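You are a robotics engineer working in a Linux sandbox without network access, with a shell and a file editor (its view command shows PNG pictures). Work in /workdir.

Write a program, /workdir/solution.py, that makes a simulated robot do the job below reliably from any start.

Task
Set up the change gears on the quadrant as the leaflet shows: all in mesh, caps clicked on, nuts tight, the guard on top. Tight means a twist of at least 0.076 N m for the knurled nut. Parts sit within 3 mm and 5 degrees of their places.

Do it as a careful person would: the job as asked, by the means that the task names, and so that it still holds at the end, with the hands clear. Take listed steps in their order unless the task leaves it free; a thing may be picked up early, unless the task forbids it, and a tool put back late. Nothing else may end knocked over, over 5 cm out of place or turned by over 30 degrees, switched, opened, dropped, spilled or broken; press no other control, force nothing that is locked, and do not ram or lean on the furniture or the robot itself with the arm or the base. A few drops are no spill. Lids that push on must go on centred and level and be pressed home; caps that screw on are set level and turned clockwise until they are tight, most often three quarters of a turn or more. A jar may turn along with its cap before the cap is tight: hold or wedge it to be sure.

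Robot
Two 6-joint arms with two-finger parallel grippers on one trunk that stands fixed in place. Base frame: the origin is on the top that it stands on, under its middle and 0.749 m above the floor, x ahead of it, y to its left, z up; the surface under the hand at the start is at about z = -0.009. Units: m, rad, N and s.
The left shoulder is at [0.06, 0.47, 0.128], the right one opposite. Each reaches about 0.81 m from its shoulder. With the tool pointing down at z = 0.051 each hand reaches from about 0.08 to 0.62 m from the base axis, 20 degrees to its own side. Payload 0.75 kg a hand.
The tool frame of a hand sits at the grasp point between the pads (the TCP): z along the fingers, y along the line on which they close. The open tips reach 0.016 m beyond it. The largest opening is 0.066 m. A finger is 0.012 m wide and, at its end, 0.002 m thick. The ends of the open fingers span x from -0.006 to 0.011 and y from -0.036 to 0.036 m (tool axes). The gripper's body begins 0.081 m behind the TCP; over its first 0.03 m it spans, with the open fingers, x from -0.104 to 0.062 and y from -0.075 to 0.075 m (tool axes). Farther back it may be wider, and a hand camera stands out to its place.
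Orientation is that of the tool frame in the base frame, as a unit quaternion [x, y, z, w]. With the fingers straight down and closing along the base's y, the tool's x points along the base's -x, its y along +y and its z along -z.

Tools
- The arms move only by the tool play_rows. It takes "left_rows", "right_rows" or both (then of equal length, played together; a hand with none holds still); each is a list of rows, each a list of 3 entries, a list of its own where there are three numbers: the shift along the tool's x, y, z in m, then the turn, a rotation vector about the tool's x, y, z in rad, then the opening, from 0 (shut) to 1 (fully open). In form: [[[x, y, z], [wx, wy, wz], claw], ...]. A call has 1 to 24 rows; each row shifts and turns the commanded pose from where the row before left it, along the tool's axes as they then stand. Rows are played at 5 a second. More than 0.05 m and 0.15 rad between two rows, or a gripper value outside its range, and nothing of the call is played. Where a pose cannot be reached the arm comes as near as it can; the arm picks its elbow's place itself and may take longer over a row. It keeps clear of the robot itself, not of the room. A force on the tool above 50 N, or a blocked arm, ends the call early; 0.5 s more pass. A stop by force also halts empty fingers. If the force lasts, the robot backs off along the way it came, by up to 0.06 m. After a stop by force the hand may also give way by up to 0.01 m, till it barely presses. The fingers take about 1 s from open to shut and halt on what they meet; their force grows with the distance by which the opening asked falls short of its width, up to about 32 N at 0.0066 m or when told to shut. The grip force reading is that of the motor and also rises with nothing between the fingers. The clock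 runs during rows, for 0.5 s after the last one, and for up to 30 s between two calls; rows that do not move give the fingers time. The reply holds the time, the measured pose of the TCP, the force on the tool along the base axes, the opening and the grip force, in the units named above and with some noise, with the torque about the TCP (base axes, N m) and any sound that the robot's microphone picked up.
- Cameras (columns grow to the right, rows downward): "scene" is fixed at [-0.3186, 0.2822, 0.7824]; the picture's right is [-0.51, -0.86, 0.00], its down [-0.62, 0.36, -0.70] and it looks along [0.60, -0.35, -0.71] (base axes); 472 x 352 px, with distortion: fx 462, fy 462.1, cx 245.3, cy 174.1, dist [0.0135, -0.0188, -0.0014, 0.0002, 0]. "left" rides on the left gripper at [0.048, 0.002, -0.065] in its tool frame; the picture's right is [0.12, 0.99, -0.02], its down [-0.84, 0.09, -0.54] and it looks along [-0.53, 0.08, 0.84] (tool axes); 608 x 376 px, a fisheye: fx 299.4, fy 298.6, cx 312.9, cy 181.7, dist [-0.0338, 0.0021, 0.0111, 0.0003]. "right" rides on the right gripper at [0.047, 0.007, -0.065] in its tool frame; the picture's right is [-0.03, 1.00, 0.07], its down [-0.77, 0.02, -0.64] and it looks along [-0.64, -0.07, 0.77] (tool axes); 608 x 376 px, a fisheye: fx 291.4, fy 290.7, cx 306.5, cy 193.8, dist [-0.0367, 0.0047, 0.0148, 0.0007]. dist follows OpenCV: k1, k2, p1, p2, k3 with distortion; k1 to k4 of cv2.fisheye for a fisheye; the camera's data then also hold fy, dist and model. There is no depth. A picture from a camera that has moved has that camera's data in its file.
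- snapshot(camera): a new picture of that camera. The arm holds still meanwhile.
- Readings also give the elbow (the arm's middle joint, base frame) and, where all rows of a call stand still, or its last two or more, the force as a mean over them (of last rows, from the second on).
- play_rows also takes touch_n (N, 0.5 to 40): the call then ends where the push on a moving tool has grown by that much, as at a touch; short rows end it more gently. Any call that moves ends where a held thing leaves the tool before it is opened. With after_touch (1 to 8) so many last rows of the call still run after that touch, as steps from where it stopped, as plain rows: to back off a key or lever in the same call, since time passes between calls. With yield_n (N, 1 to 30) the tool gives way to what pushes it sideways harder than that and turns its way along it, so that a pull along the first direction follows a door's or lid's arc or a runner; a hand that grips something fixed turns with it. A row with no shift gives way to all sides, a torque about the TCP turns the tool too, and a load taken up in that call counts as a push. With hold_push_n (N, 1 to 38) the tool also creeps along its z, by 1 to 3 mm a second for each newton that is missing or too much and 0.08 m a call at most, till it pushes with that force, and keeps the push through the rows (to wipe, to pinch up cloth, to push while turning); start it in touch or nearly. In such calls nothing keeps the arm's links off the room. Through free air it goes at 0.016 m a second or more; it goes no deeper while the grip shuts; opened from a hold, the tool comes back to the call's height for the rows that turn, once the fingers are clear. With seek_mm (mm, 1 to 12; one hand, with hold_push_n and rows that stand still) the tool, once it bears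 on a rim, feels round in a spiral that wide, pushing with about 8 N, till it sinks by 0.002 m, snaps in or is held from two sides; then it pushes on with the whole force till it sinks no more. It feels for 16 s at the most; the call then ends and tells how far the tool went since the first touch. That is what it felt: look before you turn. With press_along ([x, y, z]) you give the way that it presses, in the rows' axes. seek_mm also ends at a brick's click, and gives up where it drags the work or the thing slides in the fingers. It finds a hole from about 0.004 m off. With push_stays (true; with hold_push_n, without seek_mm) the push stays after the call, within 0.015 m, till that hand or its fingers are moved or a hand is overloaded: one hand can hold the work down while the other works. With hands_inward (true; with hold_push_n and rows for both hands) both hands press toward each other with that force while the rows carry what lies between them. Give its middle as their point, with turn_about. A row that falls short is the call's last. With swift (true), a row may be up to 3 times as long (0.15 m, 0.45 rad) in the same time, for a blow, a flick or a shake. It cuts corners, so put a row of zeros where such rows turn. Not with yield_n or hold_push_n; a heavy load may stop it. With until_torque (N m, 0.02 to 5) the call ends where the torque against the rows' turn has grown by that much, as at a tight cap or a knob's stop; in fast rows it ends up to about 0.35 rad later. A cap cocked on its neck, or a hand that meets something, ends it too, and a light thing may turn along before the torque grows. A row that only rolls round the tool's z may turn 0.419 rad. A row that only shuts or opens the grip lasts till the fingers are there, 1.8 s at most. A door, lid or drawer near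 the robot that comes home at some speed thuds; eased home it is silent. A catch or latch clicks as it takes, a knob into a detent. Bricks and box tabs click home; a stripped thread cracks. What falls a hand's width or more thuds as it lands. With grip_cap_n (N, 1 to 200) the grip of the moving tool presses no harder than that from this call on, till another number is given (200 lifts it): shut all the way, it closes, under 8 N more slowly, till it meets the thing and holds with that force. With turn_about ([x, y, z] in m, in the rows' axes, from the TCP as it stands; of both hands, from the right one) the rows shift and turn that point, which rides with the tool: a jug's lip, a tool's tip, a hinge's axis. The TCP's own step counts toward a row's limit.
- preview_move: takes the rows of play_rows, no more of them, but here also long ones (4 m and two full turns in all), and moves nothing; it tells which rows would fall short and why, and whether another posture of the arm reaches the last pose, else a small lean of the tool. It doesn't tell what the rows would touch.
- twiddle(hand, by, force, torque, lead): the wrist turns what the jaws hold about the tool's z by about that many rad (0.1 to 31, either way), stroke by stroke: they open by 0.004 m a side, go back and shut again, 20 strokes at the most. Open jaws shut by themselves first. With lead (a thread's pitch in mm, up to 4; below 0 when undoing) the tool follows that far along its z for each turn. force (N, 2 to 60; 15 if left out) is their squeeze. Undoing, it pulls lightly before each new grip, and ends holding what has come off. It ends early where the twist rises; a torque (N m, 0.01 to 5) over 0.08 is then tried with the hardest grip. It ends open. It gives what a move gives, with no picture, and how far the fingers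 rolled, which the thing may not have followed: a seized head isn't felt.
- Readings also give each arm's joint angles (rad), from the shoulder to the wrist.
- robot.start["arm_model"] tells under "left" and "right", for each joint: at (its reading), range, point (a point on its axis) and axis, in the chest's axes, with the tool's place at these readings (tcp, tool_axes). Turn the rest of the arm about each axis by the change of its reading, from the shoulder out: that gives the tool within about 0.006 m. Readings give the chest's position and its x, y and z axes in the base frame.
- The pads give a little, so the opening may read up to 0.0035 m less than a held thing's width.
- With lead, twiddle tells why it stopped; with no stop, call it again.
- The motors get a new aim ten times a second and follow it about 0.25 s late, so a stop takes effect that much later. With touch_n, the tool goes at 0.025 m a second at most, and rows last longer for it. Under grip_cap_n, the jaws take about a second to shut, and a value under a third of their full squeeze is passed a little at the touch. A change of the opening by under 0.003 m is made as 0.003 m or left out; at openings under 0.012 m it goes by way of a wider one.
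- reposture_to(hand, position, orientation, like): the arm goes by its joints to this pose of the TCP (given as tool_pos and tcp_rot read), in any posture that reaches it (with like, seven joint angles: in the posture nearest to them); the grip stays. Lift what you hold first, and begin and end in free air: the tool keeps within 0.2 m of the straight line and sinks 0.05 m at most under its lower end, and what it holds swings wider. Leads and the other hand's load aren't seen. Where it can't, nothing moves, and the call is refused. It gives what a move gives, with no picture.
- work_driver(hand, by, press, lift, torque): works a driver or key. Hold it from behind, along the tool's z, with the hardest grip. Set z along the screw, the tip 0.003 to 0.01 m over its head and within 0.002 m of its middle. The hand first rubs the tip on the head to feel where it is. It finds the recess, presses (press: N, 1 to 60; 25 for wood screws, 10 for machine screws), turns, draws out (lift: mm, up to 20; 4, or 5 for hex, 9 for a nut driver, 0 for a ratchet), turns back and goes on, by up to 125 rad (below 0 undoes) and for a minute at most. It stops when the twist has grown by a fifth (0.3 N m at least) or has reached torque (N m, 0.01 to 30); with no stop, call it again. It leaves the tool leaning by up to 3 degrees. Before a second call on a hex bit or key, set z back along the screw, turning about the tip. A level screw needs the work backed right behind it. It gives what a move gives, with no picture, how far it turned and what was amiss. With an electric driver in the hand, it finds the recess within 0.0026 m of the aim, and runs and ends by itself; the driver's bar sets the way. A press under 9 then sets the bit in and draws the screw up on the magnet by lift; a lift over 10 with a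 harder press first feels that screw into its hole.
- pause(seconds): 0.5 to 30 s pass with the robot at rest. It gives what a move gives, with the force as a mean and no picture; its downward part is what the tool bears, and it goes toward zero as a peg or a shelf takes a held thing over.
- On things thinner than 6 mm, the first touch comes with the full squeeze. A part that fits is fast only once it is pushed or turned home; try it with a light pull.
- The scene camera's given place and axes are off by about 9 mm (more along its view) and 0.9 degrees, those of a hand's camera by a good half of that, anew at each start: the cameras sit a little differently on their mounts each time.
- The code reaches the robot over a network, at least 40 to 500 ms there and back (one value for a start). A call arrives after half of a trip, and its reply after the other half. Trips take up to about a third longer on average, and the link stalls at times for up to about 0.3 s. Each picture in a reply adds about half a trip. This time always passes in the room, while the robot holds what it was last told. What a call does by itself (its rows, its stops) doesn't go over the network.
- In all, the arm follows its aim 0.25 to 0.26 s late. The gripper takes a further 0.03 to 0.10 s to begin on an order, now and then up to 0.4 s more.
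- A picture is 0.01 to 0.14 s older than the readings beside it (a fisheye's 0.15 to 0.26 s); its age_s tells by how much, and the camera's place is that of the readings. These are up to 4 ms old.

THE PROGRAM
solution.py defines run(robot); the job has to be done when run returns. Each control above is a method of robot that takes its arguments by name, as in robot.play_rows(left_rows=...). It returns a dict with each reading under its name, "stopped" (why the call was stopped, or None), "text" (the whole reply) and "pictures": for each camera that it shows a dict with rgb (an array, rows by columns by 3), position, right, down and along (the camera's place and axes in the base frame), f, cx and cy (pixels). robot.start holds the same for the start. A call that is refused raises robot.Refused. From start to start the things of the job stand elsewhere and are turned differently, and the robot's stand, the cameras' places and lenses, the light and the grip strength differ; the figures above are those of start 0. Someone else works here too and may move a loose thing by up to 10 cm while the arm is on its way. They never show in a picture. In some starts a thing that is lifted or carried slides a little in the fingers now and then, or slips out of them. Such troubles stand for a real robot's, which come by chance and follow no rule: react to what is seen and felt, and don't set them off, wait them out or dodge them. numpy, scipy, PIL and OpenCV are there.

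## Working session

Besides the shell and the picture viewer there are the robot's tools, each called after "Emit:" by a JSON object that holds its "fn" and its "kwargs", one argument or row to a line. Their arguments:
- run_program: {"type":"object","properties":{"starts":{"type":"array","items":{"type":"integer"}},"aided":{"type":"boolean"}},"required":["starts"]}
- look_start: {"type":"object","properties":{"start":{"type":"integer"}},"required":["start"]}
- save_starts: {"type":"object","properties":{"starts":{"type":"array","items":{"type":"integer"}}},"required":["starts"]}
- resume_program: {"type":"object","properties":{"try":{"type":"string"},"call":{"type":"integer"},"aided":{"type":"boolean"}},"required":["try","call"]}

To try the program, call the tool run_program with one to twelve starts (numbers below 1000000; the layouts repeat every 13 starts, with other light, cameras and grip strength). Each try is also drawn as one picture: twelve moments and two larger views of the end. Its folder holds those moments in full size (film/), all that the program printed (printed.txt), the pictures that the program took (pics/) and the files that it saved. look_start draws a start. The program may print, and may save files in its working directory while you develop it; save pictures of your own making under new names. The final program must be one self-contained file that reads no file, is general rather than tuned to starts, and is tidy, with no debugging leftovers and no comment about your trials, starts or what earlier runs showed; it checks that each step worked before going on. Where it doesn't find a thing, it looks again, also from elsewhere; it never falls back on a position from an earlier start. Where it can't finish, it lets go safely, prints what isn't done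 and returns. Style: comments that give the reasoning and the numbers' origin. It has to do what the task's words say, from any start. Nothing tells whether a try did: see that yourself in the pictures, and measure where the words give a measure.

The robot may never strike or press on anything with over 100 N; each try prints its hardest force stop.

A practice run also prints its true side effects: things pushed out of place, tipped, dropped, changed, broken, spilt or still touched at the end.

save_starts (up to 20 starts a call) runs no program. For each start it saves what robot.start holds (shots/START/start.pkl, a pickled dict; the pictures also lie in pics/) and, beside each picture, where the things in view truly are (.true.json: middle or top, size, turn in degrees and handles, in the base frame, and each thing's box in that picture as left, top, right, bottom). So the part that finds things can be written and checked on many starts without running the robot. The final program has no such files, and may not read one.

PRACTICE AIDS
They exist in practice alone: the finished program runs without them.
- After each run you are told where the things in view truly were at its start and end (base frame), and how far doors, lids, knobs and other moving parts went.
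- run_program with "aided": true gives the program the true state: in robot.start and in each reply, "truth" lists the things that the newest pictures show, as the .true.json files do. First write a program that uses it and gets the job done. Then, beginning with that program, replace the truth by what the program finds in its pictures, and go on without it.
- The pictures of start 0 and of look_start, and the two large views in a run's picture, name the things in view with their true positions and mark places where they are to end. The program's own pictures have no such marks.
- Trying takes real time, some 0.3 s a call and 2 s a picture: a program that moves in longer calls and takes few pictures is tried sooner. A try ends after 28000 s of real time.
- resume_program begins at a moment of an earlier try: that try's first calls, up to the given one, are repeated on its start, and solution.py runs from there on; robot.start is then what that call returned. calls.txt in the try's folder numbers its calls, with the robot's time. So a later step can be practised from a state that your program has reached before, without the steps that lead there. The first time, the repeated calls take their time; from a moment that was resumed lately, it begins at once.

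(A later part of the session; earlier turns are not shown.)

```bash
cd /workdir && cat src/35_parts.py src/40_bench.py src/50_calibration.py
```

```text
# ------------------------------------------------------------------------------------------------
# The parts, in mm as measured in close pictures. A set may be some percent larger or smaller as a
# whole; that factor is taken from the quadrant. A part's origin is the middle of its underside,
# and its x axis runs through its key or keyway.
# ------------------------------------------------------------------------------------------------

MODULE = 1.5                            # a wheel's diameter is (teeth + 2) times this
WHEEL_HEIGHT = 10
BORE, KEYWAY_WIDTH, KEYWAY_REACH = 14.4, 5.2, 9.45
BARREL, FLANGE_HEIGHT, SLEEVE_HEIGHT = 13.9, 3, 24
KEY_WIDTH, KEY_REACH, KEY_TOP = 4, 9, 21


class Kind(Shape):
    """The shape of a loose part. face holds the edges of its top that show from afar. hold is
    the diameter by which it is gripped, at what height, and how far below that the tips reach."""

    def __init__(self, name, solids, edges, face, hold, teeth=0):
        super().__init__(solids, edges)
        self.name, self.face, self.teeth = name, face, teeth
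        self.width, self.waist, self.bite = np.array(hold) * MM
        rings = [solid for solid in solids if isinstance(solid, Ring)]
        self.height = max(ring.levels[1] for ring in rings)
        self.radius = max(self.width / 2, *(ring.outer for ring in rings))


def keyway():
    side = KEYWAY_WIDTH / 2
    mouth = np.sqrt(BORE ** 2 / 4 - side ** 2)
    corners = [(mouth, -side), (KEYWAY_REACH, -side), (KEYWAY_REACH, side), (mouth, side)]
    return path([(x, y, WHEEL_HEIGHT) for x, y in corners], False, 0.5, 0.3)


def keyed_bore():
    gap = np.arcsin(KEYWAY_WIDTH / BORE)
    return [keyway()] + [circle(BORE, z, span=(gap, 2 * np.pi - gap), spacing=spacing)
                         for z, spacing in ((9.6, 0.7), (0.3, 1.5))]


def toothing(teeth):
    """The outline of a wheel's teeth; one of them is in line with the keyway."""
    pitch = teeth * MODULE / 2
    flank = [(-1.9, 1.35), (0, 0.95), (1.5, 0.3)]    # beyond the pitch circle, half the thickness
    tooth = [(pitch + out, sense * half, WHEEL_HEIGHT) for sense in (-1, 1)
             for out, half in flank[::-sense]]
    return path(np.vstack([apply(turn(z=2 * np.pi * k / teeth), tooth) for k in range(teeth)]),
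                spacing=1.4)


def wheel(colour, teeth):
    pitch = teeth * MODULE
    return Kind(f"{colour} wheel", [Ring(BORE, pitch, 0, WHEEL_HEIGHT, outlined=False)],
                [*keyed_bore(), toothing(teeth)],
                [circle(BORE, WHEEL_HEIGHT), circle(pitch - 0.5, WHEEL_HEIGHT)],
                (pitch + 2 * MODULE, 6.3, 3.7), teeth)


def rounded_rectangle(width, length, radius, z):
    corners = np.array([(1, 1), (-1, 1), (-1, -1), (1, -1)]) * [width / 2 - radius,
                                                                length / 2 - radius]
    edges = []
    for k in range(4):
        out = turn(z=k * np.pi / 2)[:2, 0] * radius
        edges += [circle(2 * radius, z, *corners[k], (k * np.pi / 2, (k + 1) * np.pi / 2), 3),
                  path([(*(corners[i] + out), z) for i in (k - 1, k)], False, 3)]
    return np.vstack(edges)


def key_top():
    corners = [(BARREL / 2, -1), (KEY_REACH, -1), (KEY_REACH, 1), (BARREL / 2, 1)]
    return [(x, y * KEY_WIDTH / 2, KEY_TOP) for x, y in corners]


def key_edges():
    uprights = [path([(x, y, FLANGE_HEIGHT), (x, y, z)], False) for x, y, z in key_top()[1:3]]
    return np.vstack([path(key_top(), False, 0.5, 0.3), *uprights])


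BLACK, RED, GOLD = wheel("black", 24), wheel("red", 30), wheel("gold", 18)
GREEN, SILVER, BLUE = wheel("green", 38), wheel("silver", 20), wheel("blue", 36)
COLLAR = Kind("collar", [Ring(BORE, 24, 0, 9.6)],
              [*keyed_bore(), circle(23.8, 9.5), circle(23.8, 0.4)],
              [circle(BORE, 10), circle(24, 10)], (24, 6.3, 3.7))
SLEEVE = Kind("sleeve", [Ring(8.8, BARREL, 0, 23.5), Ring(8.8, 21, 0, FLANGE_HEIGHT),
                         Block(key_top() + [(x, y, 0) for x, y, _ in key_top()])],
              [circle(8.5, 23.4, spacing=0.5), circle(13.1, 23.6, spacing=0.7), circle(20.7, 2.9)],
              [circle(8.6, 23.3), circle(13.4, 23.3)], (BARREL, 15.5, 8.5))
CAP = Kind("cap", [Ring(0, 19, 0, 10), Ring(0, 17, 10, 11)], [circle(19.1, 9.5), circle(19, 0.2)],
           [circle(19.1, 10)], (19, 6.5, 3.7))
NUT = Kind("nut", [Ring(7.5, 26, 11, 20.1), Ring(7.5, 18, 0, 11)],
           [circle(6.7, 20, spacing=0.5), circle(25, 20.7), circle(26, 11.2)],
           [circle(6.8, 20.3), circle(25.3, 20.3)], (26, 16, 9))

POST_Y, POST_TOP, PIN_TOP = 110, 64, 77
SHEET = rounded_rectangle(72, 242, 12, 2)
GUARD = Kind("guard", [Ring(0, 26, 17, 26.2), Ring(0, 23, 26.2, 28), Ring(0, 10, 3, 17)],
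             [circle(26, 26.2), circle(26, 17), SHEET], [circle(26, 26.5)], (26, 21.5, 9))

STOCK = {SLEEVE: 4, BLACK: 1, RED: 1, GOLD: 1, GREEN: 1, SILVER: 1, BLUE: 1, COLLAR: 2, CAP: 2,
         NUT: 2, GUARD: 1}

# The quadrant: its y axis runs along it, from the leadscrew's end to the spindle's, which is on
# the left as one reads its lettering. The studs zigzag by 24 degrees, half a millimetre farther
# apart than the wheels' pitch circles need.
PLATE_WIDTH, PLATE_LENGTH, PLATE_TOP = 104, 256, 14
STUDS = [(-8.5, 62.0), (8.1, 24.75), (-9.1, -14.0), (8.1, -52.65)]
STUD_TOPS = [45, 46, 46, 45]
RIM = rounded_rectangle(PLATE_WIDTH, PLATE_LENGTH, 14, 12.6)
QUADRANT = Shape(
    [Block(list(itertools.product((-50, 50), (-122, 122), (0, 12.6))))]
    + [Ring(0, 13.8, PLATE_TOP, POST_TOP, 0, y) for y in (POST_Y, -POST_Y)]
    + [Ring(0, 8, PLATE_TOP, top, *stud, outlined=False) for stud, top in zip(STUDS, STUD_TOPS)],
    [RIM] + [circle(13.8, PLATE_TOP, 0, y) for y in (POST_Y, -POST_Y)])


# ------------------------------------------------------------------------------------------------
# The bench's wood grain as a map. The arms' readings are off by up to a centimetre and some
# degrees, the fits are good for a few tenths of a millimetre; so every picture is placed by the
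# grain, in the "bench frame": about the base frame, but with z = 0 on the bench.
# ------------------------------------------------------------------------------------------------

CELL = 0.8 * MM                         # what one pixel covers at the survey's height
MAP_AREA = np.array([(-0.2, -0.8), (0.72, 0.8)])
PATCH = 12                              # half the side of a patch that is matched, in cells


def to_cells(places):
    return np.round(places / CELL).astype(int)


def cells_to_points(cells, z=0.0):
    return np.concatenate([cells * CELL, np.full(cells.shape[:-1] + (1,), z)], -1)


def ground_grid(picture, z=0.0, area=MAP_AREA):
    """The cells of an area that a picture sees at a slant of up to 56 degrees: the first one's
    index, their pixels at this height, and a weight that falls with the distance."""
    height = picture.eye[2] - z
    low, high = to_cells(np.clip(picture.eye[:2] + [[-1.5 * height], [1.5 * height]], *area))
    # Every third cell is projected; the lens bends too little between them to matter.
    count = (high - low) // 3
    points = cells_to_points(low + 1 + 3 * np.indices(count).transpose(1, 2, 0), z)
    pixels = cv2.resize(np.float32(picture.project(points)), None, fx=3, fy=3)
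    distance = cv2.resize(np.float32(norm(points - picture.eye, axis=2)), None, fx=3, fy=3)
    weight = (distance < 1.78 * height) * np.float32(0.2 ** 3 * height) / distance ** 4
    return low, pixels, weight


def hue_of(picture):
    """Two colour ratios for each pixel that don't depend on the exposure."""
    return -np.diff(np.log(blur(picture.rgb, 1.2) + 10), axis=2)


class Grain:
    """A view of the wood's grain from straight above; low is the index of its first cell."""

    def __init__(self, low, image, weight):
        self.low, self.image, self.weight = low, image, weight

    @classmethod
    def of(cls, picture, wood_hue):
        low, pixels, weight = ground_grid(picture)
        grey = cv2.cvtColor(picture.rgb, cv2.COLOR_RGB2GRAY)
        # Wood is what has the bench's hue, from washed out by glare to deepened by shade.
        hue, strength = hue_of(picture), norm(wood_hue)
        depth = hue @ np.float32(wood_hue / strength ** 2)
        off_hue = abs(hue @ np.float32(wood_hue[::-1] * [1, -1] / strength))
        wood = (depth > 0.45) & (depth < 1.7) & (off_hue < 0.14) & (blur(grey, 1.5) > 50)
        wood = cv2.morphologyEx(np.uint8(wood), cv2.MORPH_CLOSE, np.ones((5, 5))) * picture.clear
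        wood = cv2.erode(wood, np.ones((9, 9)), borderValue=0)
        weight *= sample(wood, pixels, cv2.INTER_NEAREST)
        valid = np.float32(weight > 0)
        pixels_per_cell = picture.focal[0] * CELL / picture.eye[2]
        light = np.log(sample(blur(grey, 0.35 * pixels_per_cell), pixels, cv2.INTER_CUBIC) + 30)
        shading = blur(light * valid, 5) / (blur(valid, 5) + 1e-3)
        # The grain is within 5 percent of the shading; stronger edges belong to things.
        return cls(low, np.tanh((blur(light, 0.9) - shading) / 0.06) * valid, weight)

    @classmethod
    def merged(cls, grains):
        low, high = to_cells(MAP_AREA)
        whole = cls(low, *np.zeros((2, *(high - low)), np.float32))
        for grain in grains:
            region = whole.region(grain.low, grain.image.shape)
            whole.image[region] += grain.image * grain.weight
            whole.weight[region] += grain.weight
        whole.image /= whole.weight + 1e-6
        return whole

    def region(self, low, size):
        return tuple(slice(a, a + n) for a, n in zip(low - self.low, size))

    def around(self, cell, half):
        """The square of the image about a cell, if this view covers that cell."""
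        index = cell - self.low
        if min(*index, *(self.image.shape - index - 1)) >= half and self.weight[tuple(index)]:
            return self.image[self.region(cell - half, [2 * half + 1] * 2)]
        return None

    def marks(self, count):
        """The cells of its clearest knots and specks."""
        inside = cv2.erode(np.uint8(self.weight > 0), np.ones((15, 15)))
        found = cv2.goodFeaturesToTrack(self.image, count, 0.002, 9, mask=inside, blockSize=7)
        return [] if found is None else found[:, 0, ::-1].astype(int) + self.low

    def match(self, marks, other, reach):
        """Where its marks lie in the other view, up to reach cells away. Gives the points in this
        view and in that, and for each pair a matrix that keeps of a miss only what the patch can
        tell: along a streak of the grain it tells little."""
        pairs = []
        for cell in marks:
            patch, field = self.around(cell, PATCH), other.around(cell, PATCH + reach)
            if patch is None or field is None:
                continue
            likeness = cv2.matchTemplate(field + DITHER[:len(field), :len(field)], patch,
                                         cv2.TM_CCOEFF_NORMED)
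            _, best, _, (j, i) = cv2.minMaxLoc(likeness)
            if best < 0.65 or not (0 < i < 2 * reach and 0 < j < 2 * reach):
                continue
            _, di, dj, ii, jj, ij = PEAK_FIT @ likeness[i - 1:i + 2, j - 1:j + 2].ravel()
            sharpness, axes = np.linalg.eigh(-np.array([[2 * ii, ij], [ij, 2 * jj]]))
            likeness[max(0, i - 4):i + 5, max(0, j - 4):j + 5] = 0
            if sharpness[0] < 0.004 or likeness.max() > best - 0.07:
                continue
            peak = np.array([i, j]) - reach + axes @ (axes.T @ [di, dj] / sharpness)
            pairs.append((cell, cell + peak, (axes * np.sqrt(sharpness / (1.05 - best))).T))
        here, there, trust = (np.array([pair[k] for pair in pairs]) for k in range(3))
        return (cells_to_points(here.reshape(-1, 2)), cells_to_points(there.reshape(-1, 2)),
                trust.reshape(-1, 2, 2))


# Faint noise, so that blank parts of a view are like nothing; and the least-squares fit of a
# paraboloid to 3 x 3 values.
DITHER = np.float32(np.random.default_rng(0).normal(0, 0.003, (160, 160)))
PEAK_FIT = np.linalg.pinv([[1, i, j, i * i, j * j, i * j] for i in (-1, 0, 1) for j in (-1, 0, 1)])


def bench_motion(picture, pixels):
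    """Where pixels' rays meet the bench (n, 2), and how that moves with a step of the camera."""
    points = picture.on_bench(pixels)
    levers = points - picture.eye
    motion = motion_of(levers)
    return points[:, :2], motion[:, :2] - (levers[:, :2] / levers[:, 2:])[..., None] * motion[:, 2:]


# ------------------------------------------------------------------------------------------------
# Where a hand truly is
# ------------------------------------------------------------------------------------------------

# How large an arm's lasting errors may be: the pose of its foot, the joints' zeros, the sag of
# shoulder and elbow for each metre of lever, and the pose of the hand on the wrist.
ERROR_SPREAD = np.r_[[0.004, 0.004, 0.012], [0.01] * 3, [0.03] * 6, [0.04] * 2, [0.003] * 3,
                     [0.01] * 3]
# The play changes from move to move: one figure for each joint, then a step of the hand for
# whatever the joints don't explain.
PLAY_SPREAD = np.r_[0.003, 0.003, 0.004, 0.006, 0.006, 0.012, [0.0005] * 3, [0.002] * 3]


class Calibration:
    """Turns an arm's joint readings into the true pose of its hand in the bench frame."""

    def __init__(self, side, start):
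        self.side = side
        self.errors = np.zeros(len(ERROR_SPREAD))
        given = Picture(start["pictures"][side]).pose
        self.mount = inv(forward(side, read_joints(side, start))) @ given
        self.wood_hue = None

    def ends(self, errors):
        """The poses that come before and after the nominal arm."""
        foot = shift(*shoulder(self.side))
        return nudged(foot, errors[:6]) @ inv(foot), nudged(np.eye(4), errors[14:])

    @staticmethod
    def bend(q, errors):
        """By how much the joints truly differ from their readings."""
        outer = FOREARM * np.sin(q[1] + q[2])
        whole = outer + UPPER_ARM * np.sin(q[1] + CRANK)
        return errors[6:12] + [0, errors[12] * whole, errors[13] * outer, 0, 0, 0]

    def hand(self, q, play, errors=None):
        errors = self.errors if errors is None else errors
        foot, wrist = self.ends(errors)
        pose = foot @ forward(self.side, q + self.bend(q, errors) + play[:6]) @ wrist
        return nudged(pose, play[6:])

    def joints(self, hand, play):
        """The readings at which the hand has this pose."""
        foot, wrist = self.ends(self.errors)
        q = inverse(self.side, inv(foot) @ nudged(hand, -play[6:]) @ inv(wrist)) - play[:6]
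        return q - self.bend(q - self.bend(q, self.errors), self.errors)

    def find_mount(self, pictures, gap):
        """The camera's pose on the hand is given only to some millimetres. Fits it to the dark
        fingers, which stand out alone in the mean of many pictures."""
        view = copy.copy(pictures[0])
        light = np.log(blur(np.mean([p.rgb.mean(2) for p in pictures], 0), 0.6) + 40)
        hand, given = Thing(Shape([], [fingers(gap).edges]), np.eye(4)), self.mount
        stiffness = np.diag(np.repeat([0.005, 0.005], 3) ** -2.0)
        for reach in (40, 30, 30, 20, 12, 8, 5, 3, 2, 2):
            view.pose = self.mount
            points, normals = hand.outline(view)
            offsets = np.arange(-reach - 1, reach + 1.1, 0.25)
            pixels = view.project(points)
            rise = np.diff(sample(light, pixels[:, None] + normals[:, None] * offsets[:, None],
                                  cv2.INTER_CUBIC))
            edges = pixels + normals * (offsets[smooth_rows(rise).argmax(1)] + 0.125)[:, None]
            for _ in range(4):
                misses = ((view.project(points) - edges) * normals).sum(1, keepdims=True)
                rows = -normals[:, None] @ view.flow(points) @ motion_of(points - view.eye)
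                matrix, vector = robust_sums(misses, rows, reach / 5)
                vector += stiffness @ step_between(given, view.pose)
                view.pose = nudged(view.pose, -np.linalg.solve(matrix + stiffness, vector))
            self.mount = view.pose


class Shot(Picture):
    """A picture with the arm's readings, from which its pose is worked out."""

    def __init__(self, data, calibration, q, gap, play):
        super().__init__(data)
        self.calibration, self.q = calibration, q
        self.hand = Thing(fingers(gap), None)
        self.set_play(play)

    def set_play(self, play):
        self.play = play
        self.hand.pose = self.calibration.hand(self.q, play)
        self.pose = self.hand.pose @ self.calibration.mount

    def play_rows(self):
        known = self.calibration
        return jacobian(lambda play: known.hand(self.q, play) @ known.mount, self.play)

    def error_rows(self):
        known = self.calibration
        return jacobian(lambda e: known.hand(self.q, self.play, e) @ known.mount, known.errors)

    def grain(self):
        return Grain.of(self, self.calibration.wood_hue)

    def locate(self, bench, fixed=None, others=()):
        """Corrects the play by the bench's grain and the edges of a fixed thing. Gives how unsure
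        the place of the fingertips stays."""
        if self.clear is None:
            self.clear = self.mask_without([self.hand])
        chain, expected = self.play_rows(), self.play
        stiffness = np.diag(PLAY_SPREAD ** -2)
        for reach, tolerances in [(14, [4, 2, 1, 0.5]), (3, [0.5, 0.3]), (2, [0.25, 0.25])]:
            if reach > 2:
                grain = self.grain()
                here, there, trust = grain.match(grain.marks(200), bench, reach)
                pixels = self.project(here)
            edges = fixed and reach < 4 and Edges(self, fixed, [self.hand, *others], reach)
            for tolerance in tolerances:
                points, rows = bench_motion(self, pixels)
                misses = (trust @ (points - there[:, :2])[..., None])[..., 0]
                matrix, vector = robust_sums(misses, trust @ rows, tolerance * MM)
                if edges:
                    more = edges.sums(-motion_of(edges.points() - self.eye), 2 * tolerance)
                    matrix, vector = matrix + more[0], vector + more[1]
                doubt = inv(chain.T @ matrix @ chain + stiffness)
                self.set_play(self.play - doubt @ (chain.T @ vector
                                                   + stiffness @ (self.play - expected)))
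        tips = motion_of(self.hand.point([[0, 0, TIP_Z]]) - self.eye)[0] @ chain
        return np.sqrt(np.trace(tips @ doubt @ tips.T))


def tie_points(shots, reach, partners):
    """Marks of the grain that pairs of shots share: the shots' numbers, the pixels, the trust."""
    grains = [shot.grain() for shot in shots]
    marks = [grain.marks(120) for grain in grains]
    ties = []
    for i, grain in enumerate(grains):
        overlap = [0 if other is grain else sum(other.around(m, 0) is not None for m in marks[i][::3])
                   for other in grains]
        for j in np.argsort(overlap)[::-1][:partners]:
            here, there, trust = grain.match(marks[i], grains[j], reach)
            if j != i and len(here) >= 4:
                ties.append((i, j, shots[i].project(here), shots[j].project(there), trust))
    return ties


def adjust(shots, ties, tolerances):
    """Bundle adjustment: finds the arms' errors and each shot's play with which the shots agree
    about the tie points. Gives the median of what disagreement is left."""
    arms = list(dict.fromkeys(shot.calibration for shot in shots))
    first_play = len(arms) * len(ERROR_SPREAD)
    spread = np.r_[np.tile(ERROR_SPREAD, len(arms)), np.tile(PLAY_SPREAD, len(shots))]
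    error_rows = [np.kron([arm is shot.calibration for arm in arms], shot.error_rows())
                  for shot in shots]
    chain = np.hstack([np.vstack(error_rows), block_diag(*[shot.play_rows() for shot in shots])])
    for tolerance in tolerances:
        matrix, vector, left = np.zeros((6 * len(shots),) * 2), np.zeros(6 * len(shots)), []
        for i, j, pixels_i, pixels_j, trust in ties:
            points_i, rows_i = bench_motion(shots[i], pixels_i)
            points_j, rows_j = bench_motion(shots[j], pixels_j)
            misses, rows = points_i - points_j, np.dstack([rows_i, -rows_j])
            # Misses count as angles; else the best fit would shrink the whole scene.
            rows[..., [2, 8]] -= misses[..., None] / (shots[i].eye[2] + shots[j].eye[2])
            sums = robust_sums((trust @ misses[..., None])[..., 0], trust @ rows, tolerance)
            index = np.r_[6 * i:6 * i + 6, 6 * j:6 * j + 6]
            matrix[np.ix_(index, index)] += sums[0]
            vector[index] += sums[1]
            left += list(norm(misses, axis=1))
        state = np.concatenate([arm.errors for arm in arms] + [shot.play for shot in shots])
        state -= np.linalg.solve(chain.T @ matrix @ chain + np.diag(spread ** -2),
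                                 chain.T @ vector + state / spread ** 2)
        for arm, errors in zip(arms, state[:first_play].reshape(len(arms), -1)):
            arm.errors = errors
        for shot, play in zip(shots, state[first_play:].reshape(len(shots), -1)):
            shot.set_play(play)
    return np.median(left)


def map_bench(shots, gap):
    """Calibrates the arms from their survey shots, places these and gives the map of the grain."""
    for arm in {shot.calibration for shot in shots}:
        own = [shot for shot in shots if shot.calibration is arm]
        arm.find_mount(own, gap)
        for shot in own:
            shot.set_play(shot.play)
        clear = own[0].mask_without([own[0].hand])
        arm.wood_hue = np.median([hue_of(shot)[clear > 0][::50] for shot in own], (0, 1))
        for shot in own:
            shot.clear = clear
    for reach, partners, tolerances in [(45, 8, [10, 10, 5, 5, 2, 2, 1, 1]),
                                        (14, 8, [3, 2, 1, 1, 0.5, 0.5]),
                                        (4, 14, [0.6, 0.4, 0.3, 0.3])]:
        left = adjust(shots, tie_points(shots, reach, partners), np.array(tolerances) * MM)
    if left > 0.8 * MM:
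        raise Trouble(f"the survey's pictures disagree about the bench by {left / MM:.1f} mm")
    return Grain.merged(shot.grain() for shot in shots)
```

```bash
cd /workdir && cat src/60_finding.py src/70_arm.py
```

```text
# ------------------------------------------------------------------------------------------------
# Finding things. Colours change with the light and the metal parts mirror the room, so things are
# known by their edges.
# ------------------------------------------------------------------------------------------------

def freedom(aside=5 * MM, up=0.0, tilt=0.0, yaw=0.0, size=0.0):
    """How far a fit may be expected to change a pose, and the size."""
    return np.array([aside, aside, up, tilt, tilt, yaw, size]) + 1e-7


def fit(thing, shots, spread, reaches=(4, 2, 1.5), others=()):
    """Moves a thing till its edges lie on those in the shots; gives the share of them that do."""
    start, size = thing.pose, thing.size
    for reach in reaches:
        views = [Edges(shot, thing, [shot.hand, *others], reach) for shot in shots]
        for tolerance in (reach / 2, reach / 3, reach / 3):
            matrix = np.diag(spread ** -2)
            vector = matrix @ np.r_[step_between(start, thing.pose), thing.size - size]
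            for edges in views:
                levers = edges.points() - thing.pose[:3, 3]
                sums = edges.sums(np.dstack([motion_of(levers), levers / thing.size]), tolerance)
                matrix, vector = matrix + sums[0], vector + sums[1]
            step = -np.linalg.solve(matrix, vector)
            thing.pose, thing.size = nudged(thing.pose, step[:6]), thing.size + step[6]
    agreement = np.concatenate([edges.agreement() for edges in views] + [np.zeros(10)])
    return agreement.mean()


def shifts(reach, axes=np.eye(3)[:2], step=0.5 * MM):
    """A grid of shifts along some axes."""
    row = np.arange(-reach, reach + step / 2, step)
    return np.array(list(itertools.product(row, repeat=len(axes)))) @ axes


def seek(thing, shots, steps, turns=(0.0,), others=()):
    """Moves a thing by that of the steps, and turns it about its axis by that of the turns, with
    which its edges show best."""
    start, scores = thing.pose, np.zeros((len(turns), len(steps)))
    for row, angle in zip(scores, turns):
        thing.pose, count = start @ turn(z=angle), 10
        for shot in shots:
            points, normals = thing.outline(shot, [shot.hand, *others])
            if len(points):
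                pixels = shot.project(points)[:, None] + steps @ shot.flow(points).transpose(0, 2, 1)
                row += np.einsum("nkd,nd->k", sample(shot.edges, pixels), doubled(normals))
                count += len(points)
        row /= count
    best_turn, best_step = np.unravel_index(scores.argmax(), scores.shape)
    thing.pose = shift(*steps[best_step]) @ start @ turn(z=turns[best_turn])
    return scores.max()


def yaw_freedom(kind):
    """Only teeth and the guard's sheet tell a fit how a part is turned."""
    return 0.05 * bool(kind.teeth or kind is GUARD)


def tooth_turns(kind):
    """Turns that cover one pitch of a wheel's teeth."""
    return np.arange(-3, 3) / 6 * 2 * np.pi / kind.teeth if kind.teeth else [0.0]


class EdgeMap:
    """The edges that many shots agree on at one height over the bench, on the cells of the map."""

    def __init__(self, shots, z, smoothing, area=MAP_AREA):
        self.low, high = to_cells(area)
        total = np.zeros((*(high - self.low), 2), np.float32)
        weights = np.full(total.shape[:2], 0.1, np.float32)
        for shot in shots:
            if abs(shot.eye[:2] - np.clip(shot.eye[:2], *area)).max() > 1.3 * (shot.eye[2] - z):
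                continue
            low, pixels, weight = ground_grid(shot, z, area)
            weight *= sample(shot.clear, pixels, cv2.INTER_NEAREST)
            edges = edge_field(sample(shot.rgb, pixels), smoothing / CELL, 3)
            (i, j), (rows, columns) = low - self.low, weight.shape
            total[i:i + rows, j:j + columns] += edges * weight[..., None]
            weights[i:i + rows, j:j + columns] += weight
        self.image = total / weights[..., None]

    def scan(self, edges, size, yaw=0.0, coarse=1):
        """How well edges fit at each place (every coarse-th cell), up to 1."""
        image = cv2.resize(self.image, None, fx=1 / coarse, fy=1 / coarse,
                           interpolation=cv2.INTER_AREA)
        cells = to_cells(apply(turn(z=yaw), edges[:, :3])[:, :2] * size / coarse)
        normals = apply(turn(z=yaw + np.pi / 2), edges[:, 3:])[:, 1::-1]
        half = abs(cells).max()
        stencil = np.zeros((2 * half + 1, 2 * half + 1, 2), np.float32)
        np.add.at(stencil, tuple(cells.T + half), doubled(normals) / len(edges))
        return blur(sum(cv2.filter2D(image[..., k], -1, stencil[..., k],
                                     borderType=cv2.BORDER_CONSTANT) for k in (0, 1)), 0.6)

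    def peaks(self, scores, count, coarse=1):
        """The places of the best scores, 16 mm apart at least, each with its score."""
        for _ in range(count):
            _, best, _, spot = cv2.minMaxLoc(scores)
            cv2.circle(scores, spot, 20 // coarse, 0, -1)
            yield best, (self.low + (np.array(spot[::-1]) + 0.5) * coarse - 0.5) * CELL


def facing(thing, shots, count):
    """The nearest shots that show a thing's top, from no flatter than 56 degrees off upright."""
    top = thing.point([0, 0, getattr(thing.shape, "height", 0)])
    shown = [shot for shot in shots if sample(shot.clear, shot.project(top)[None, None]).all()
             and shot.eye[2] - top[2] > np.cos(56 * DEG) * norm(shot.eye - top)]
    return sorted(shown, key=lambda shot: norm(shot.eye - top))[:count]


ROUND = np.arange(360) * DEG


def spun(thing, spots):
    """Where spots of a thing come to lie for each degree that it turns about its axis."""
    flat = np.exp(1j * ROUND)[:, None] * (spots[:, 0] + 1j * spots[:, 1])
    return thing.point(np.dstack([flat.real, flat.imag, np.broadcast_to(spots[:, 2], flat.shape)]))


def contrast_round(thing, shots, edges, inside, others, measure):
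    """For each degree that a thing turns, the mean measure of the contrast across some edges of
    it, from their side that faces the points inside to the other. The contrast is a logarithm
    each for red, green, blue and the brightest of these."""
    points, ahead, inside = (spun(thing, spots) for spots in
                             (edges[:, :3], edges[:, :3] + 1e-5 * edges[:, 3:], inside))
    total, weights = np.zeros(360), np.full(360, 1e-3)
    for shot in shots:
        pixels = shot.project(points)
        across = (shot.project(ahead) - pixels)[..., ::-1] * [-1, 1]
        across *= np.sign(((pixels - shot.project(inside)) * across).sum(2, keepdims=True))
        across *= 1.2 / (norm(across, axis=2, keepdims=True) + 1e-12)
        light = np.log(np.float32(np.dstack([shot.rgb, shot.rgb.max(2)])) + 20)
        contrast = sample(light, pixels + across) - sample(light, pixels - across)
        weight = shot.in_lens(pixels, 2) * (0.1 / norm(shot.eye - thing.pose[:3, 3])) ** 2
        for other in {shot.hand, *others} - {thing}:
            weight *= ~other.hides(shot.eye, points.reshape(-1, 3)).reshape(weight.shape)
        total += (weight * measure(contrast)).sum(1)
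        weights += weight.sum(1)
    return total / (weights + 0.2 * weights.max())


def keyway_signs(part, shots, others):
    """A keyway shows by its three walls and by the break in the edge of the bore."""
    def strength(edges):
        return contrast_round(part, shots, edges, edges[:, :3] * [0, 0, 1], others,
                              lambda contrast: np.tanh(norm(contrast[..., :3], axis=2) / 0.5))

    signs = strength(keyway()) - 0.5 * strength(circle(BORE, WHEEL_HEIGHT, span=(-0.2, 0.2)))
    if part.shape is BLACK:
        # Black on black hardly shows, but the wheel's white number lies a quarter turn on.
        signs += strength(np.vstack([circle(diameter, WHEEL_HEIGHT, span=(-112 * DEG, -68 * DEG))
                                     for diameter in range(19, 31)]))
    return signs


def key_signs(sleeve, shots, others):
    """A sleeve's key is black: darker than what is round it."""
    edges = key_edges()
    core = edges[:, :3] * [0, 0, 1] + [(KEY_REACH - 1.2) * MM, 0, 0]
    barrel = Thing(Shape([Ring(0, BARREL + 0.3, 0, SLEEVE_HEIGHT)], [edges]), sleeve.pose, sleeve.size)
    return contrast_round(sleeve, shots, edges, core, [barrel, *others],
                          lambda contrast: np.tanh(contrast[..., 3] / 0.3))


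def sheet_signs(guard, shots, others):
    """The guard's sheet is clear, but it tints what lies under it yellow."""
    return contrast_round(guard, shots, SHEET, SHEET[:, :3] * [0, 0, 1], others,
                          lambda contrast: np.tanh((contrast[..., 2] - contrast[..., 1]) / 0.05))


def find_turn(part, shots, others=(), doubt=np.inf):
    """Turns a part's model till its key, keyway or sheet is where the shots show it; doubt is how
    far off it may be. Gives by how much that direction stands out from all others."""
    if part.shape in (CAP, NUT):
        return np.inf
    signs = {SLEEVE: key_signs, GUARD: sheet_signs}.get(part.shape, keyway_signs)(part, shots, others)
    signs -= 0.1 * np.minimum(1, (wrap(ROUND) / doubt) ** 2)
    if part.shape is GUARD:
        signs[90:270] = signs.min()     # its two ends are alike
    signs = gaussian_filter1d(signs, 0.7 if part.shape is GUARD else 2, mode="wrap")
    best = signs.argmax()
    pitch = 2 * np.pi / (part.shape.teeth or 360)
    part.pose = part.pose @ turn(z=round(ROUND[best] / pitch) * pitch)
    return signs[best] - np.roll(signs, -best)[30:-30].max()


def find_quadrant(shots):
    edges = EdgeMap(shots, RIM[0, 2], 1.3 * MM)
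    (_, place), yaw, size = max(
        ((next(edges.peaks(edges.scan(RIM, size, yaw, 4), 1, 4)), yaw, size)
         for yaw in np.arange(-60, 61, 3) * DEG for size in (0.95, 1.0, 1.05)),
        key=lambda found: found[0][0])
    quadrant = Thing(QUADRANT, shift(*place) @ turn(z=yaw), size)
    near = sorted(shots, key=lambda shot: norm(shot.eye[:2] - place))[:16]
    if fit(quadrant, near, freedom(yaw=0.1, size=0.03), (10, 6, 3, 2, 1.5)) < 0.5:
        raise Trouble("the quadrant isn't to be seen")
    return quadrant


def find_leaflet(shots):
    """Points all over the leaflet, which leans on a stand behind the work. The shots show only
    its lower part, so a plane is fitted to features that pairs of them share there."""
    ahead = np.array([0.6, 0.0, 0.05])
    shots = [shot for shot in shots if shot.eye[0] > 0.2 and shot.in_lens(shot.project(ahead))]
    features = [(shot, *cv2.SIFT_create(800).detectAndCompute(shot.rgb, shot.clear)) for shot in shots]
    points = []
    for (one, spots, looks), (other, other_spots, other_looks) in itertools.combinations(features, 2):
        for best, second in cv2.BFMatcher().knnMatch(looks, other_looks, k=2):
            if best.distance < 0.7 * second.distance:
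                ray = one.rays(np.array(spots[best.queryIdx].pt))
                other_ray = other.rays(np.array(other_spots[best.trainIdx].pt))
                across = np.cross(ray, other_ray)
                if norm(across) > 0.2:
                    depth, _, gap = np.linalg.solve(np.c_[ray, other_ray, across], other.eye - one.eye)
                    points += [one.eye + depth * ray] * int(abs(gap) < 1.5 * MM)
    points = np.array([p for p in points if 0.45 < p[0] < 0.8 and p[2] > 0.03])
    for tolerance in (0.03, 0.01, 0.003):
        if len(points) < 50:
            raise Trouble("the leaflet isn't to be seen")
        terms = np.c_[points[:, 1:], np.ones(len(points))]
        plane = np.linalg.lstsq(terms, points[:, 0], rcond=None)[0]
        points = points[abs(terms @ plane - points[:, 0]) < tolerance]
    right, left = np.percentile(points[:, 1], (1, 99)) + [-0.04, 0.04]
    return np.array([(plane @ (y, z, 1), y, z) for y in np.linspace(right, left, 20)
                     for z in np.arange(0, 0.32, 0.02)])


def overlap(one, other):
    return norm(one.pose[:2, 3] - other.pose[:2, 3]) < 0.8 * (one.shape.radius + other.shape.radius)


def find_parts(shots, stock, size, is_free, area=MAP_AREA, level=0.0):
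    """The parts of a stock that stand upright at a level, on free places within an area. Each
    kind's top face proposes places, its whole shape is fitted there, and the best fits count."""
    edge_maps, found = {}, []
    for kind, count in stock.items():
        z = kind.face[0][0, 2]
        if z not in edge_maps:
            # At the wheels' height the teeth are blurred away.
            smoothing = 1.3 * MM if z == WHEEL_HEIGHT * MM else 0.7 * MM
            edge_maps[z] = EdgeMap(shots, level + z * size, smoothing, area)
        scores = np.min([edge_maps[z].scan(edges, size) for edges in kind.face], 0)
        for score, place in edge_maps[z].peaks(scores, count + 6):
            part = Thing(kind, shift(*place, level), size)
            near = facing(part, shots, 5)
            if score > 0.15 and near and is_free(place):
                seek(part, near, shifts((3 if kind.teeth else 1) * MM), tooth_turns(kind))
                if kind is GUARD:
                    part.pose = shift(*place, level)
                    find_turn(part, near)
                found.append((fit(part, near, freedom(yaw=yaw_freedom(kind)), (1.5, 1.5)), part))
    parts = []
    for clarity, part in sorted(found, key=lambda pair: -pair[0]):
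        if (clarity > 0.33 and sum(other.shape is part.shape for other in parts) < stock[part.shape]
                and not any(overlap(part, other) for other in parts)):
            find_turn(part, facing(part, shots, 6))
            parts.append(part)
            part.clarity = clarity #DEV
    return parts


# ------------------------------------------------------------------------------------------------
# Moving an arm
# ------------------------------------------------------------------------------------------------

FULL_GAP = 0.066
FAST, GENTLE, SLOW = 0.03, 0.015, 0.004     # m a row; a row lasts 0.2 s
TURN_LEVER = 0.24                           # a turn counts as a shift at this radius
# The joints' ranges, less room for the motors to lead them; an elbow that is straighter than this
# follows its aim poorly.
JOINT_LOW = np.array([-2.9, -1.7, 0.5, -0.8, 0.35, -2.85])
JOINT_HIGH = np.array([2.9, 1.17, 3.0, 0.8, 2.15, 2.85])
# A joint that turns back sticks for up to 20 mm of the hand's aim. So where it matters, the joints
# always arrive in one sense: that in which they run as the hand comes down, after this run-up.
RUN_UP = np.array([4, 9, 9, 0, -18, 0]) / 1000
ARRIVAL = np.sign(RUN_UP)
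BIAS_LIMIT = np.repeat([12 * MM, 2 * DEG], 3)


def lag(q, sense):
    """By how much the joints come to rest off their aims after running in this sense (1 or -1
    each): they sag and they stick, the shoulder the more the farther out the hand is."""
    lever = UPPER_ARM * np.sin(q[1] + CRANK) + FOREARM * np.sin(q[1] + q[2])
    sag = np.array([0, 41 * lever - 5, 5.5, 0, 3.4, 0])
    friction = np.array([2.6, 23 * lever + 2, 7, 3, 3.7, 3])
    return (sag - sense * friction) / 1000


class Arm:
    """One arm. q are its joints' readings and aim is what its motors were last told."""

    def __init__(self, robot, side):
        self.robot, self.side = robot, side
        self.calibration = Calibration(side, robot.start)
        self.play = np.zeros(len(PLAY_SPREAD))
        self.heard = ""
        self.note(robot.start)
        # At the start the hand is told to point straight down and has sagged at the shoulder.
        sagged = np.clip(self.q[[1, 2, 4]].sum() - np.pi, 0, 0.03)
        self.aim = inverse(side, shift(*forward(side, self.q - sagged * np.array(
            [0, 0.65, 0.1, 0, 0.25, 0]))[:3, 3]) @ DOWN)
        self.bias = np.zeros(6)
        self.opening = FULL_GAP
        self.load = self.grip = None    # the part in the hand, and its pose in the tool frame

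    def note(self, reply):
        self.q = read_joints(self.side, reply)
        self.gap = reply[self.side + "_finger_gap"]
        self.push = reply[self.side + "_wrist_force"][2]
        self.heard += str(reply.get("heard", ""))
        self.reply = reply

    @property
    def pose(self):
        return self.calibration.hand(self.q, self.play)

    def joints(self, pose):
        return self.calibration.joints(pose, self.play)

    def reaches(self, pose):
        q = self.joints(pose)
        return bool(np.all((JOINT_LOW < q) & (q < JOINT_HIGH)))

    def rows(self, aims, start):
        poses = [forward(self.side, q) for q in (start, *aims)]
        steps = [inv(old) @ new for old, new in zip(poses, poses[1:])]
        return {self.side + "_rows": [[step[:3, 3].tolist(), rotvec(step).tolist(),
                                       float(np.clip(self.opening / FULL_GAP, 0, 1))]
                                      for step in steps]}

    def run(self, aims, **options):
        """Tells the motors these aims, one a row."""
        for first in range(0, len(aims), 24):
            some = aims[first:first + 24]
            self.note(self.robot.play_rows(**self.rows(some, self.aim), **options))
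            if self.reply["stopped"] or "out of reach" in self.reply["text"]:
                self.aim, self.bias = self.q, np.zeros(6)   # the robot goes on from where it stands
                raise Trouble(f"the {self.side} arm halted: {self.reply['stopped'] or 'out of reach'}")
            self.aim = some[-1]

    def way(self, start, end, shares):
        """Joint angles at these shares of a way that swings round the shoulder, and along which
        the hand's height and its distance from the shoulder change evenly."""
        ends = [forward(self.side, q)[:3, 3] - shoulder(self.side) for q in (start, end)]
        first, last = np.array([(bearing(place), norm(place[:2]), place[2]) for place in ends])
        aims = []
        for share in shares:
            pose = forward(self.side, start + share * (end - start))
            angle, out, up = first + share * (last - first)
            pose[:3, 3] = shoulder(self.side) + [out * np.cos(angle), out * np.sin(angle), up]
            aims.append(inverse(self.side, pose))
        return aims

    def length(self, start, end):
        poses = [forward(self.side, q) for q in self.way(start, end, np.linspace(0, 1, 7))]
        steps = np.array([step_between(old, new) for old, new in zip(poses, poses[1:])])
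        return 6 * (norm(steps.reshape(-1, 2, 3), axis=2) * [1, TURN_LEVER]).max()

    def glide(self, start, end, stride):
        """Leads the aim from start to end, speeding up and slowing down over two rows, and lets
        the arm come to rest. Jerks would shift the play in its joints."""
        ramp = [0.25, 0.65] if stride > SLOW else []
        speeds = ramp + [1] * max(1, int(self.length(start, end) / stride + 1 - 2 * sum(ramp)))
        speeds += ramp[::-1] + [0]
        lead_in = np.linspace(self.aim, start, int(self.length(self.aim, start) / GENTLE + 1.9))
        self.run([*lead_in[1:], *self.way(start, end, np.cumsum(speeds) / sum(speeds))])

    def aim_for(self, q, sense):
        return inverse(self.side, nudged(forward(self.side, q - lag(q, sense)), self.bias))

    def drive(self, goal, stride):
        """Moves the joints. Each aim first takes up its joint's friction, so all start together."""
        sense = np.clip((goal - self.q) / 0.004, -1, 1)
        self.glide(self.aim_for(self.q, sense), self.aim_for(goal, sense), stride)

    def move(self, pose, stride=FAST):
        """Moves the hand to a pose of the bench frame, or as near as what it touches lets it."""
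        self.drive(self.joints(pose), stride)

    def lower(self, pose):
        """Goes on down to a pose from where the hand has settled."""
        self.glide(self.aim, self.aim_for(self.joints(pose), ARRIVAL), SLOW)

    def learn(self, pose, share=0.7):
        """Makes up in the next moves for what the hand, in free air, has ended off this pose.
        Turns under a degree are left: the robot follows such small ones only by jumps."""
        miss = step_between(self.pose, pose)
        miss[3:] *= norm(miss[3:]) > 1 * DEG
        self.bias = np.clip(self.bias + share * miss, -BIAS_LIMIT, BIAS_LIMIT)
        return miss

    def fly(self, pose, stride=FAST):
        self.move(pose, stride)
        self.learn(pose)

    def settle(self, pose, aside=0.5 * MM, up=1.2 * MM, tries=5):
        """Comes down to a pose in free air, and again while the hand ends off it."""
        bias, goal = self.bias, self.joints(pose)
        for count in range(tries):
            if count or np.any((goal - self.q) * ARRIVAL < abs(RUN_UP) / 4):
                self.drive(goal - RUN_UP, SLOW)
            self.lower(pose)
            # Half a millimetre of a miss is chance.
            miss = self.learn(pose, 0.9 if norm(step_between(self.pose, pose)[:3]) > 1.5 * MM else 0.4)
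            say('  settle',count,miss*1000) #DEV
            if norm(miss[:2]) < aside and abs(miss[2]) < up and not miss[3:].any():
                break
            if count and norm(miss[:3]) > 5 * MM:
                self.bias = bias
                raise Trouble(f"the {self.side} hand stays {norm(miss[:3]) / MM:.0f} mm off its aim")

    def follow(self, poses, **options):
        """Leads the settled hand through poses, one a row."""
        self.run([self.aim_for(self.joints(pose), ARRIVAL) for pose in poses], **options)

    def stir(self, pose, axis, radius, swing):
        """Leads the hand twice round a pose, and rocks it about the z axis of another pose, so that
        a part that bears on a rim drops in as it passes its place. The wrist does the circling,
        as it sticks least."""
        poses, wrist = [], shift(z=-WRIST_TO_TCP)
        for row in range(1, 23):
            strength, phase = min(1, row / 8, max(0, 21 - row) / 4), row * np.pi / 3.5
            lean = turn(*strength * radius / WRIST_TO_TCP * np.array([np.cos(phase), np.sin(phase)]))
            poses.append(swung(pose, axis, strength * swing * np.sin(0.45 * phase))
                         @ wrist @ lean @ inv(wrist))
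        self.follow(poses)

    def roll_to(self, angle):
        """Rolls the wrist alone, which may go 0.419 rad a row."""
        angles = np.linspace(self.aim[5], angle, int(abs(angle - self.aim[5]) / 0.4) + 2)
        self.run([np.r_[self.aim[:5], a] for a in (*angles[1:], angle)])

    def has_room(self, poses):
        """Whether the robot would let the hand pass through these poses, clear of its own body."""
        stations = [self.aim] + [self.joints(pose) for pose in poses]
        aims = [aim for start, end in zip(stations, stations[1:]) for aim in self.way(
            start, end, np.linspace(0, 1, int(self.length(start, end) / 0.15) + 2)[1:])]
        return "short" not in self.robot.preview_move(**self.rows(aims, self.aim))["text"]

    def set_fingers(self, opening, **options):
        self.opening = opening
        self.run([self.aim] * 3, **options)

    def shoot(self):
        data = self.robot.snapshot(camera=self.side)["pictures"][self.side]
        return Shot(data, self.calibration, self.q, self.gap, self.play)
```

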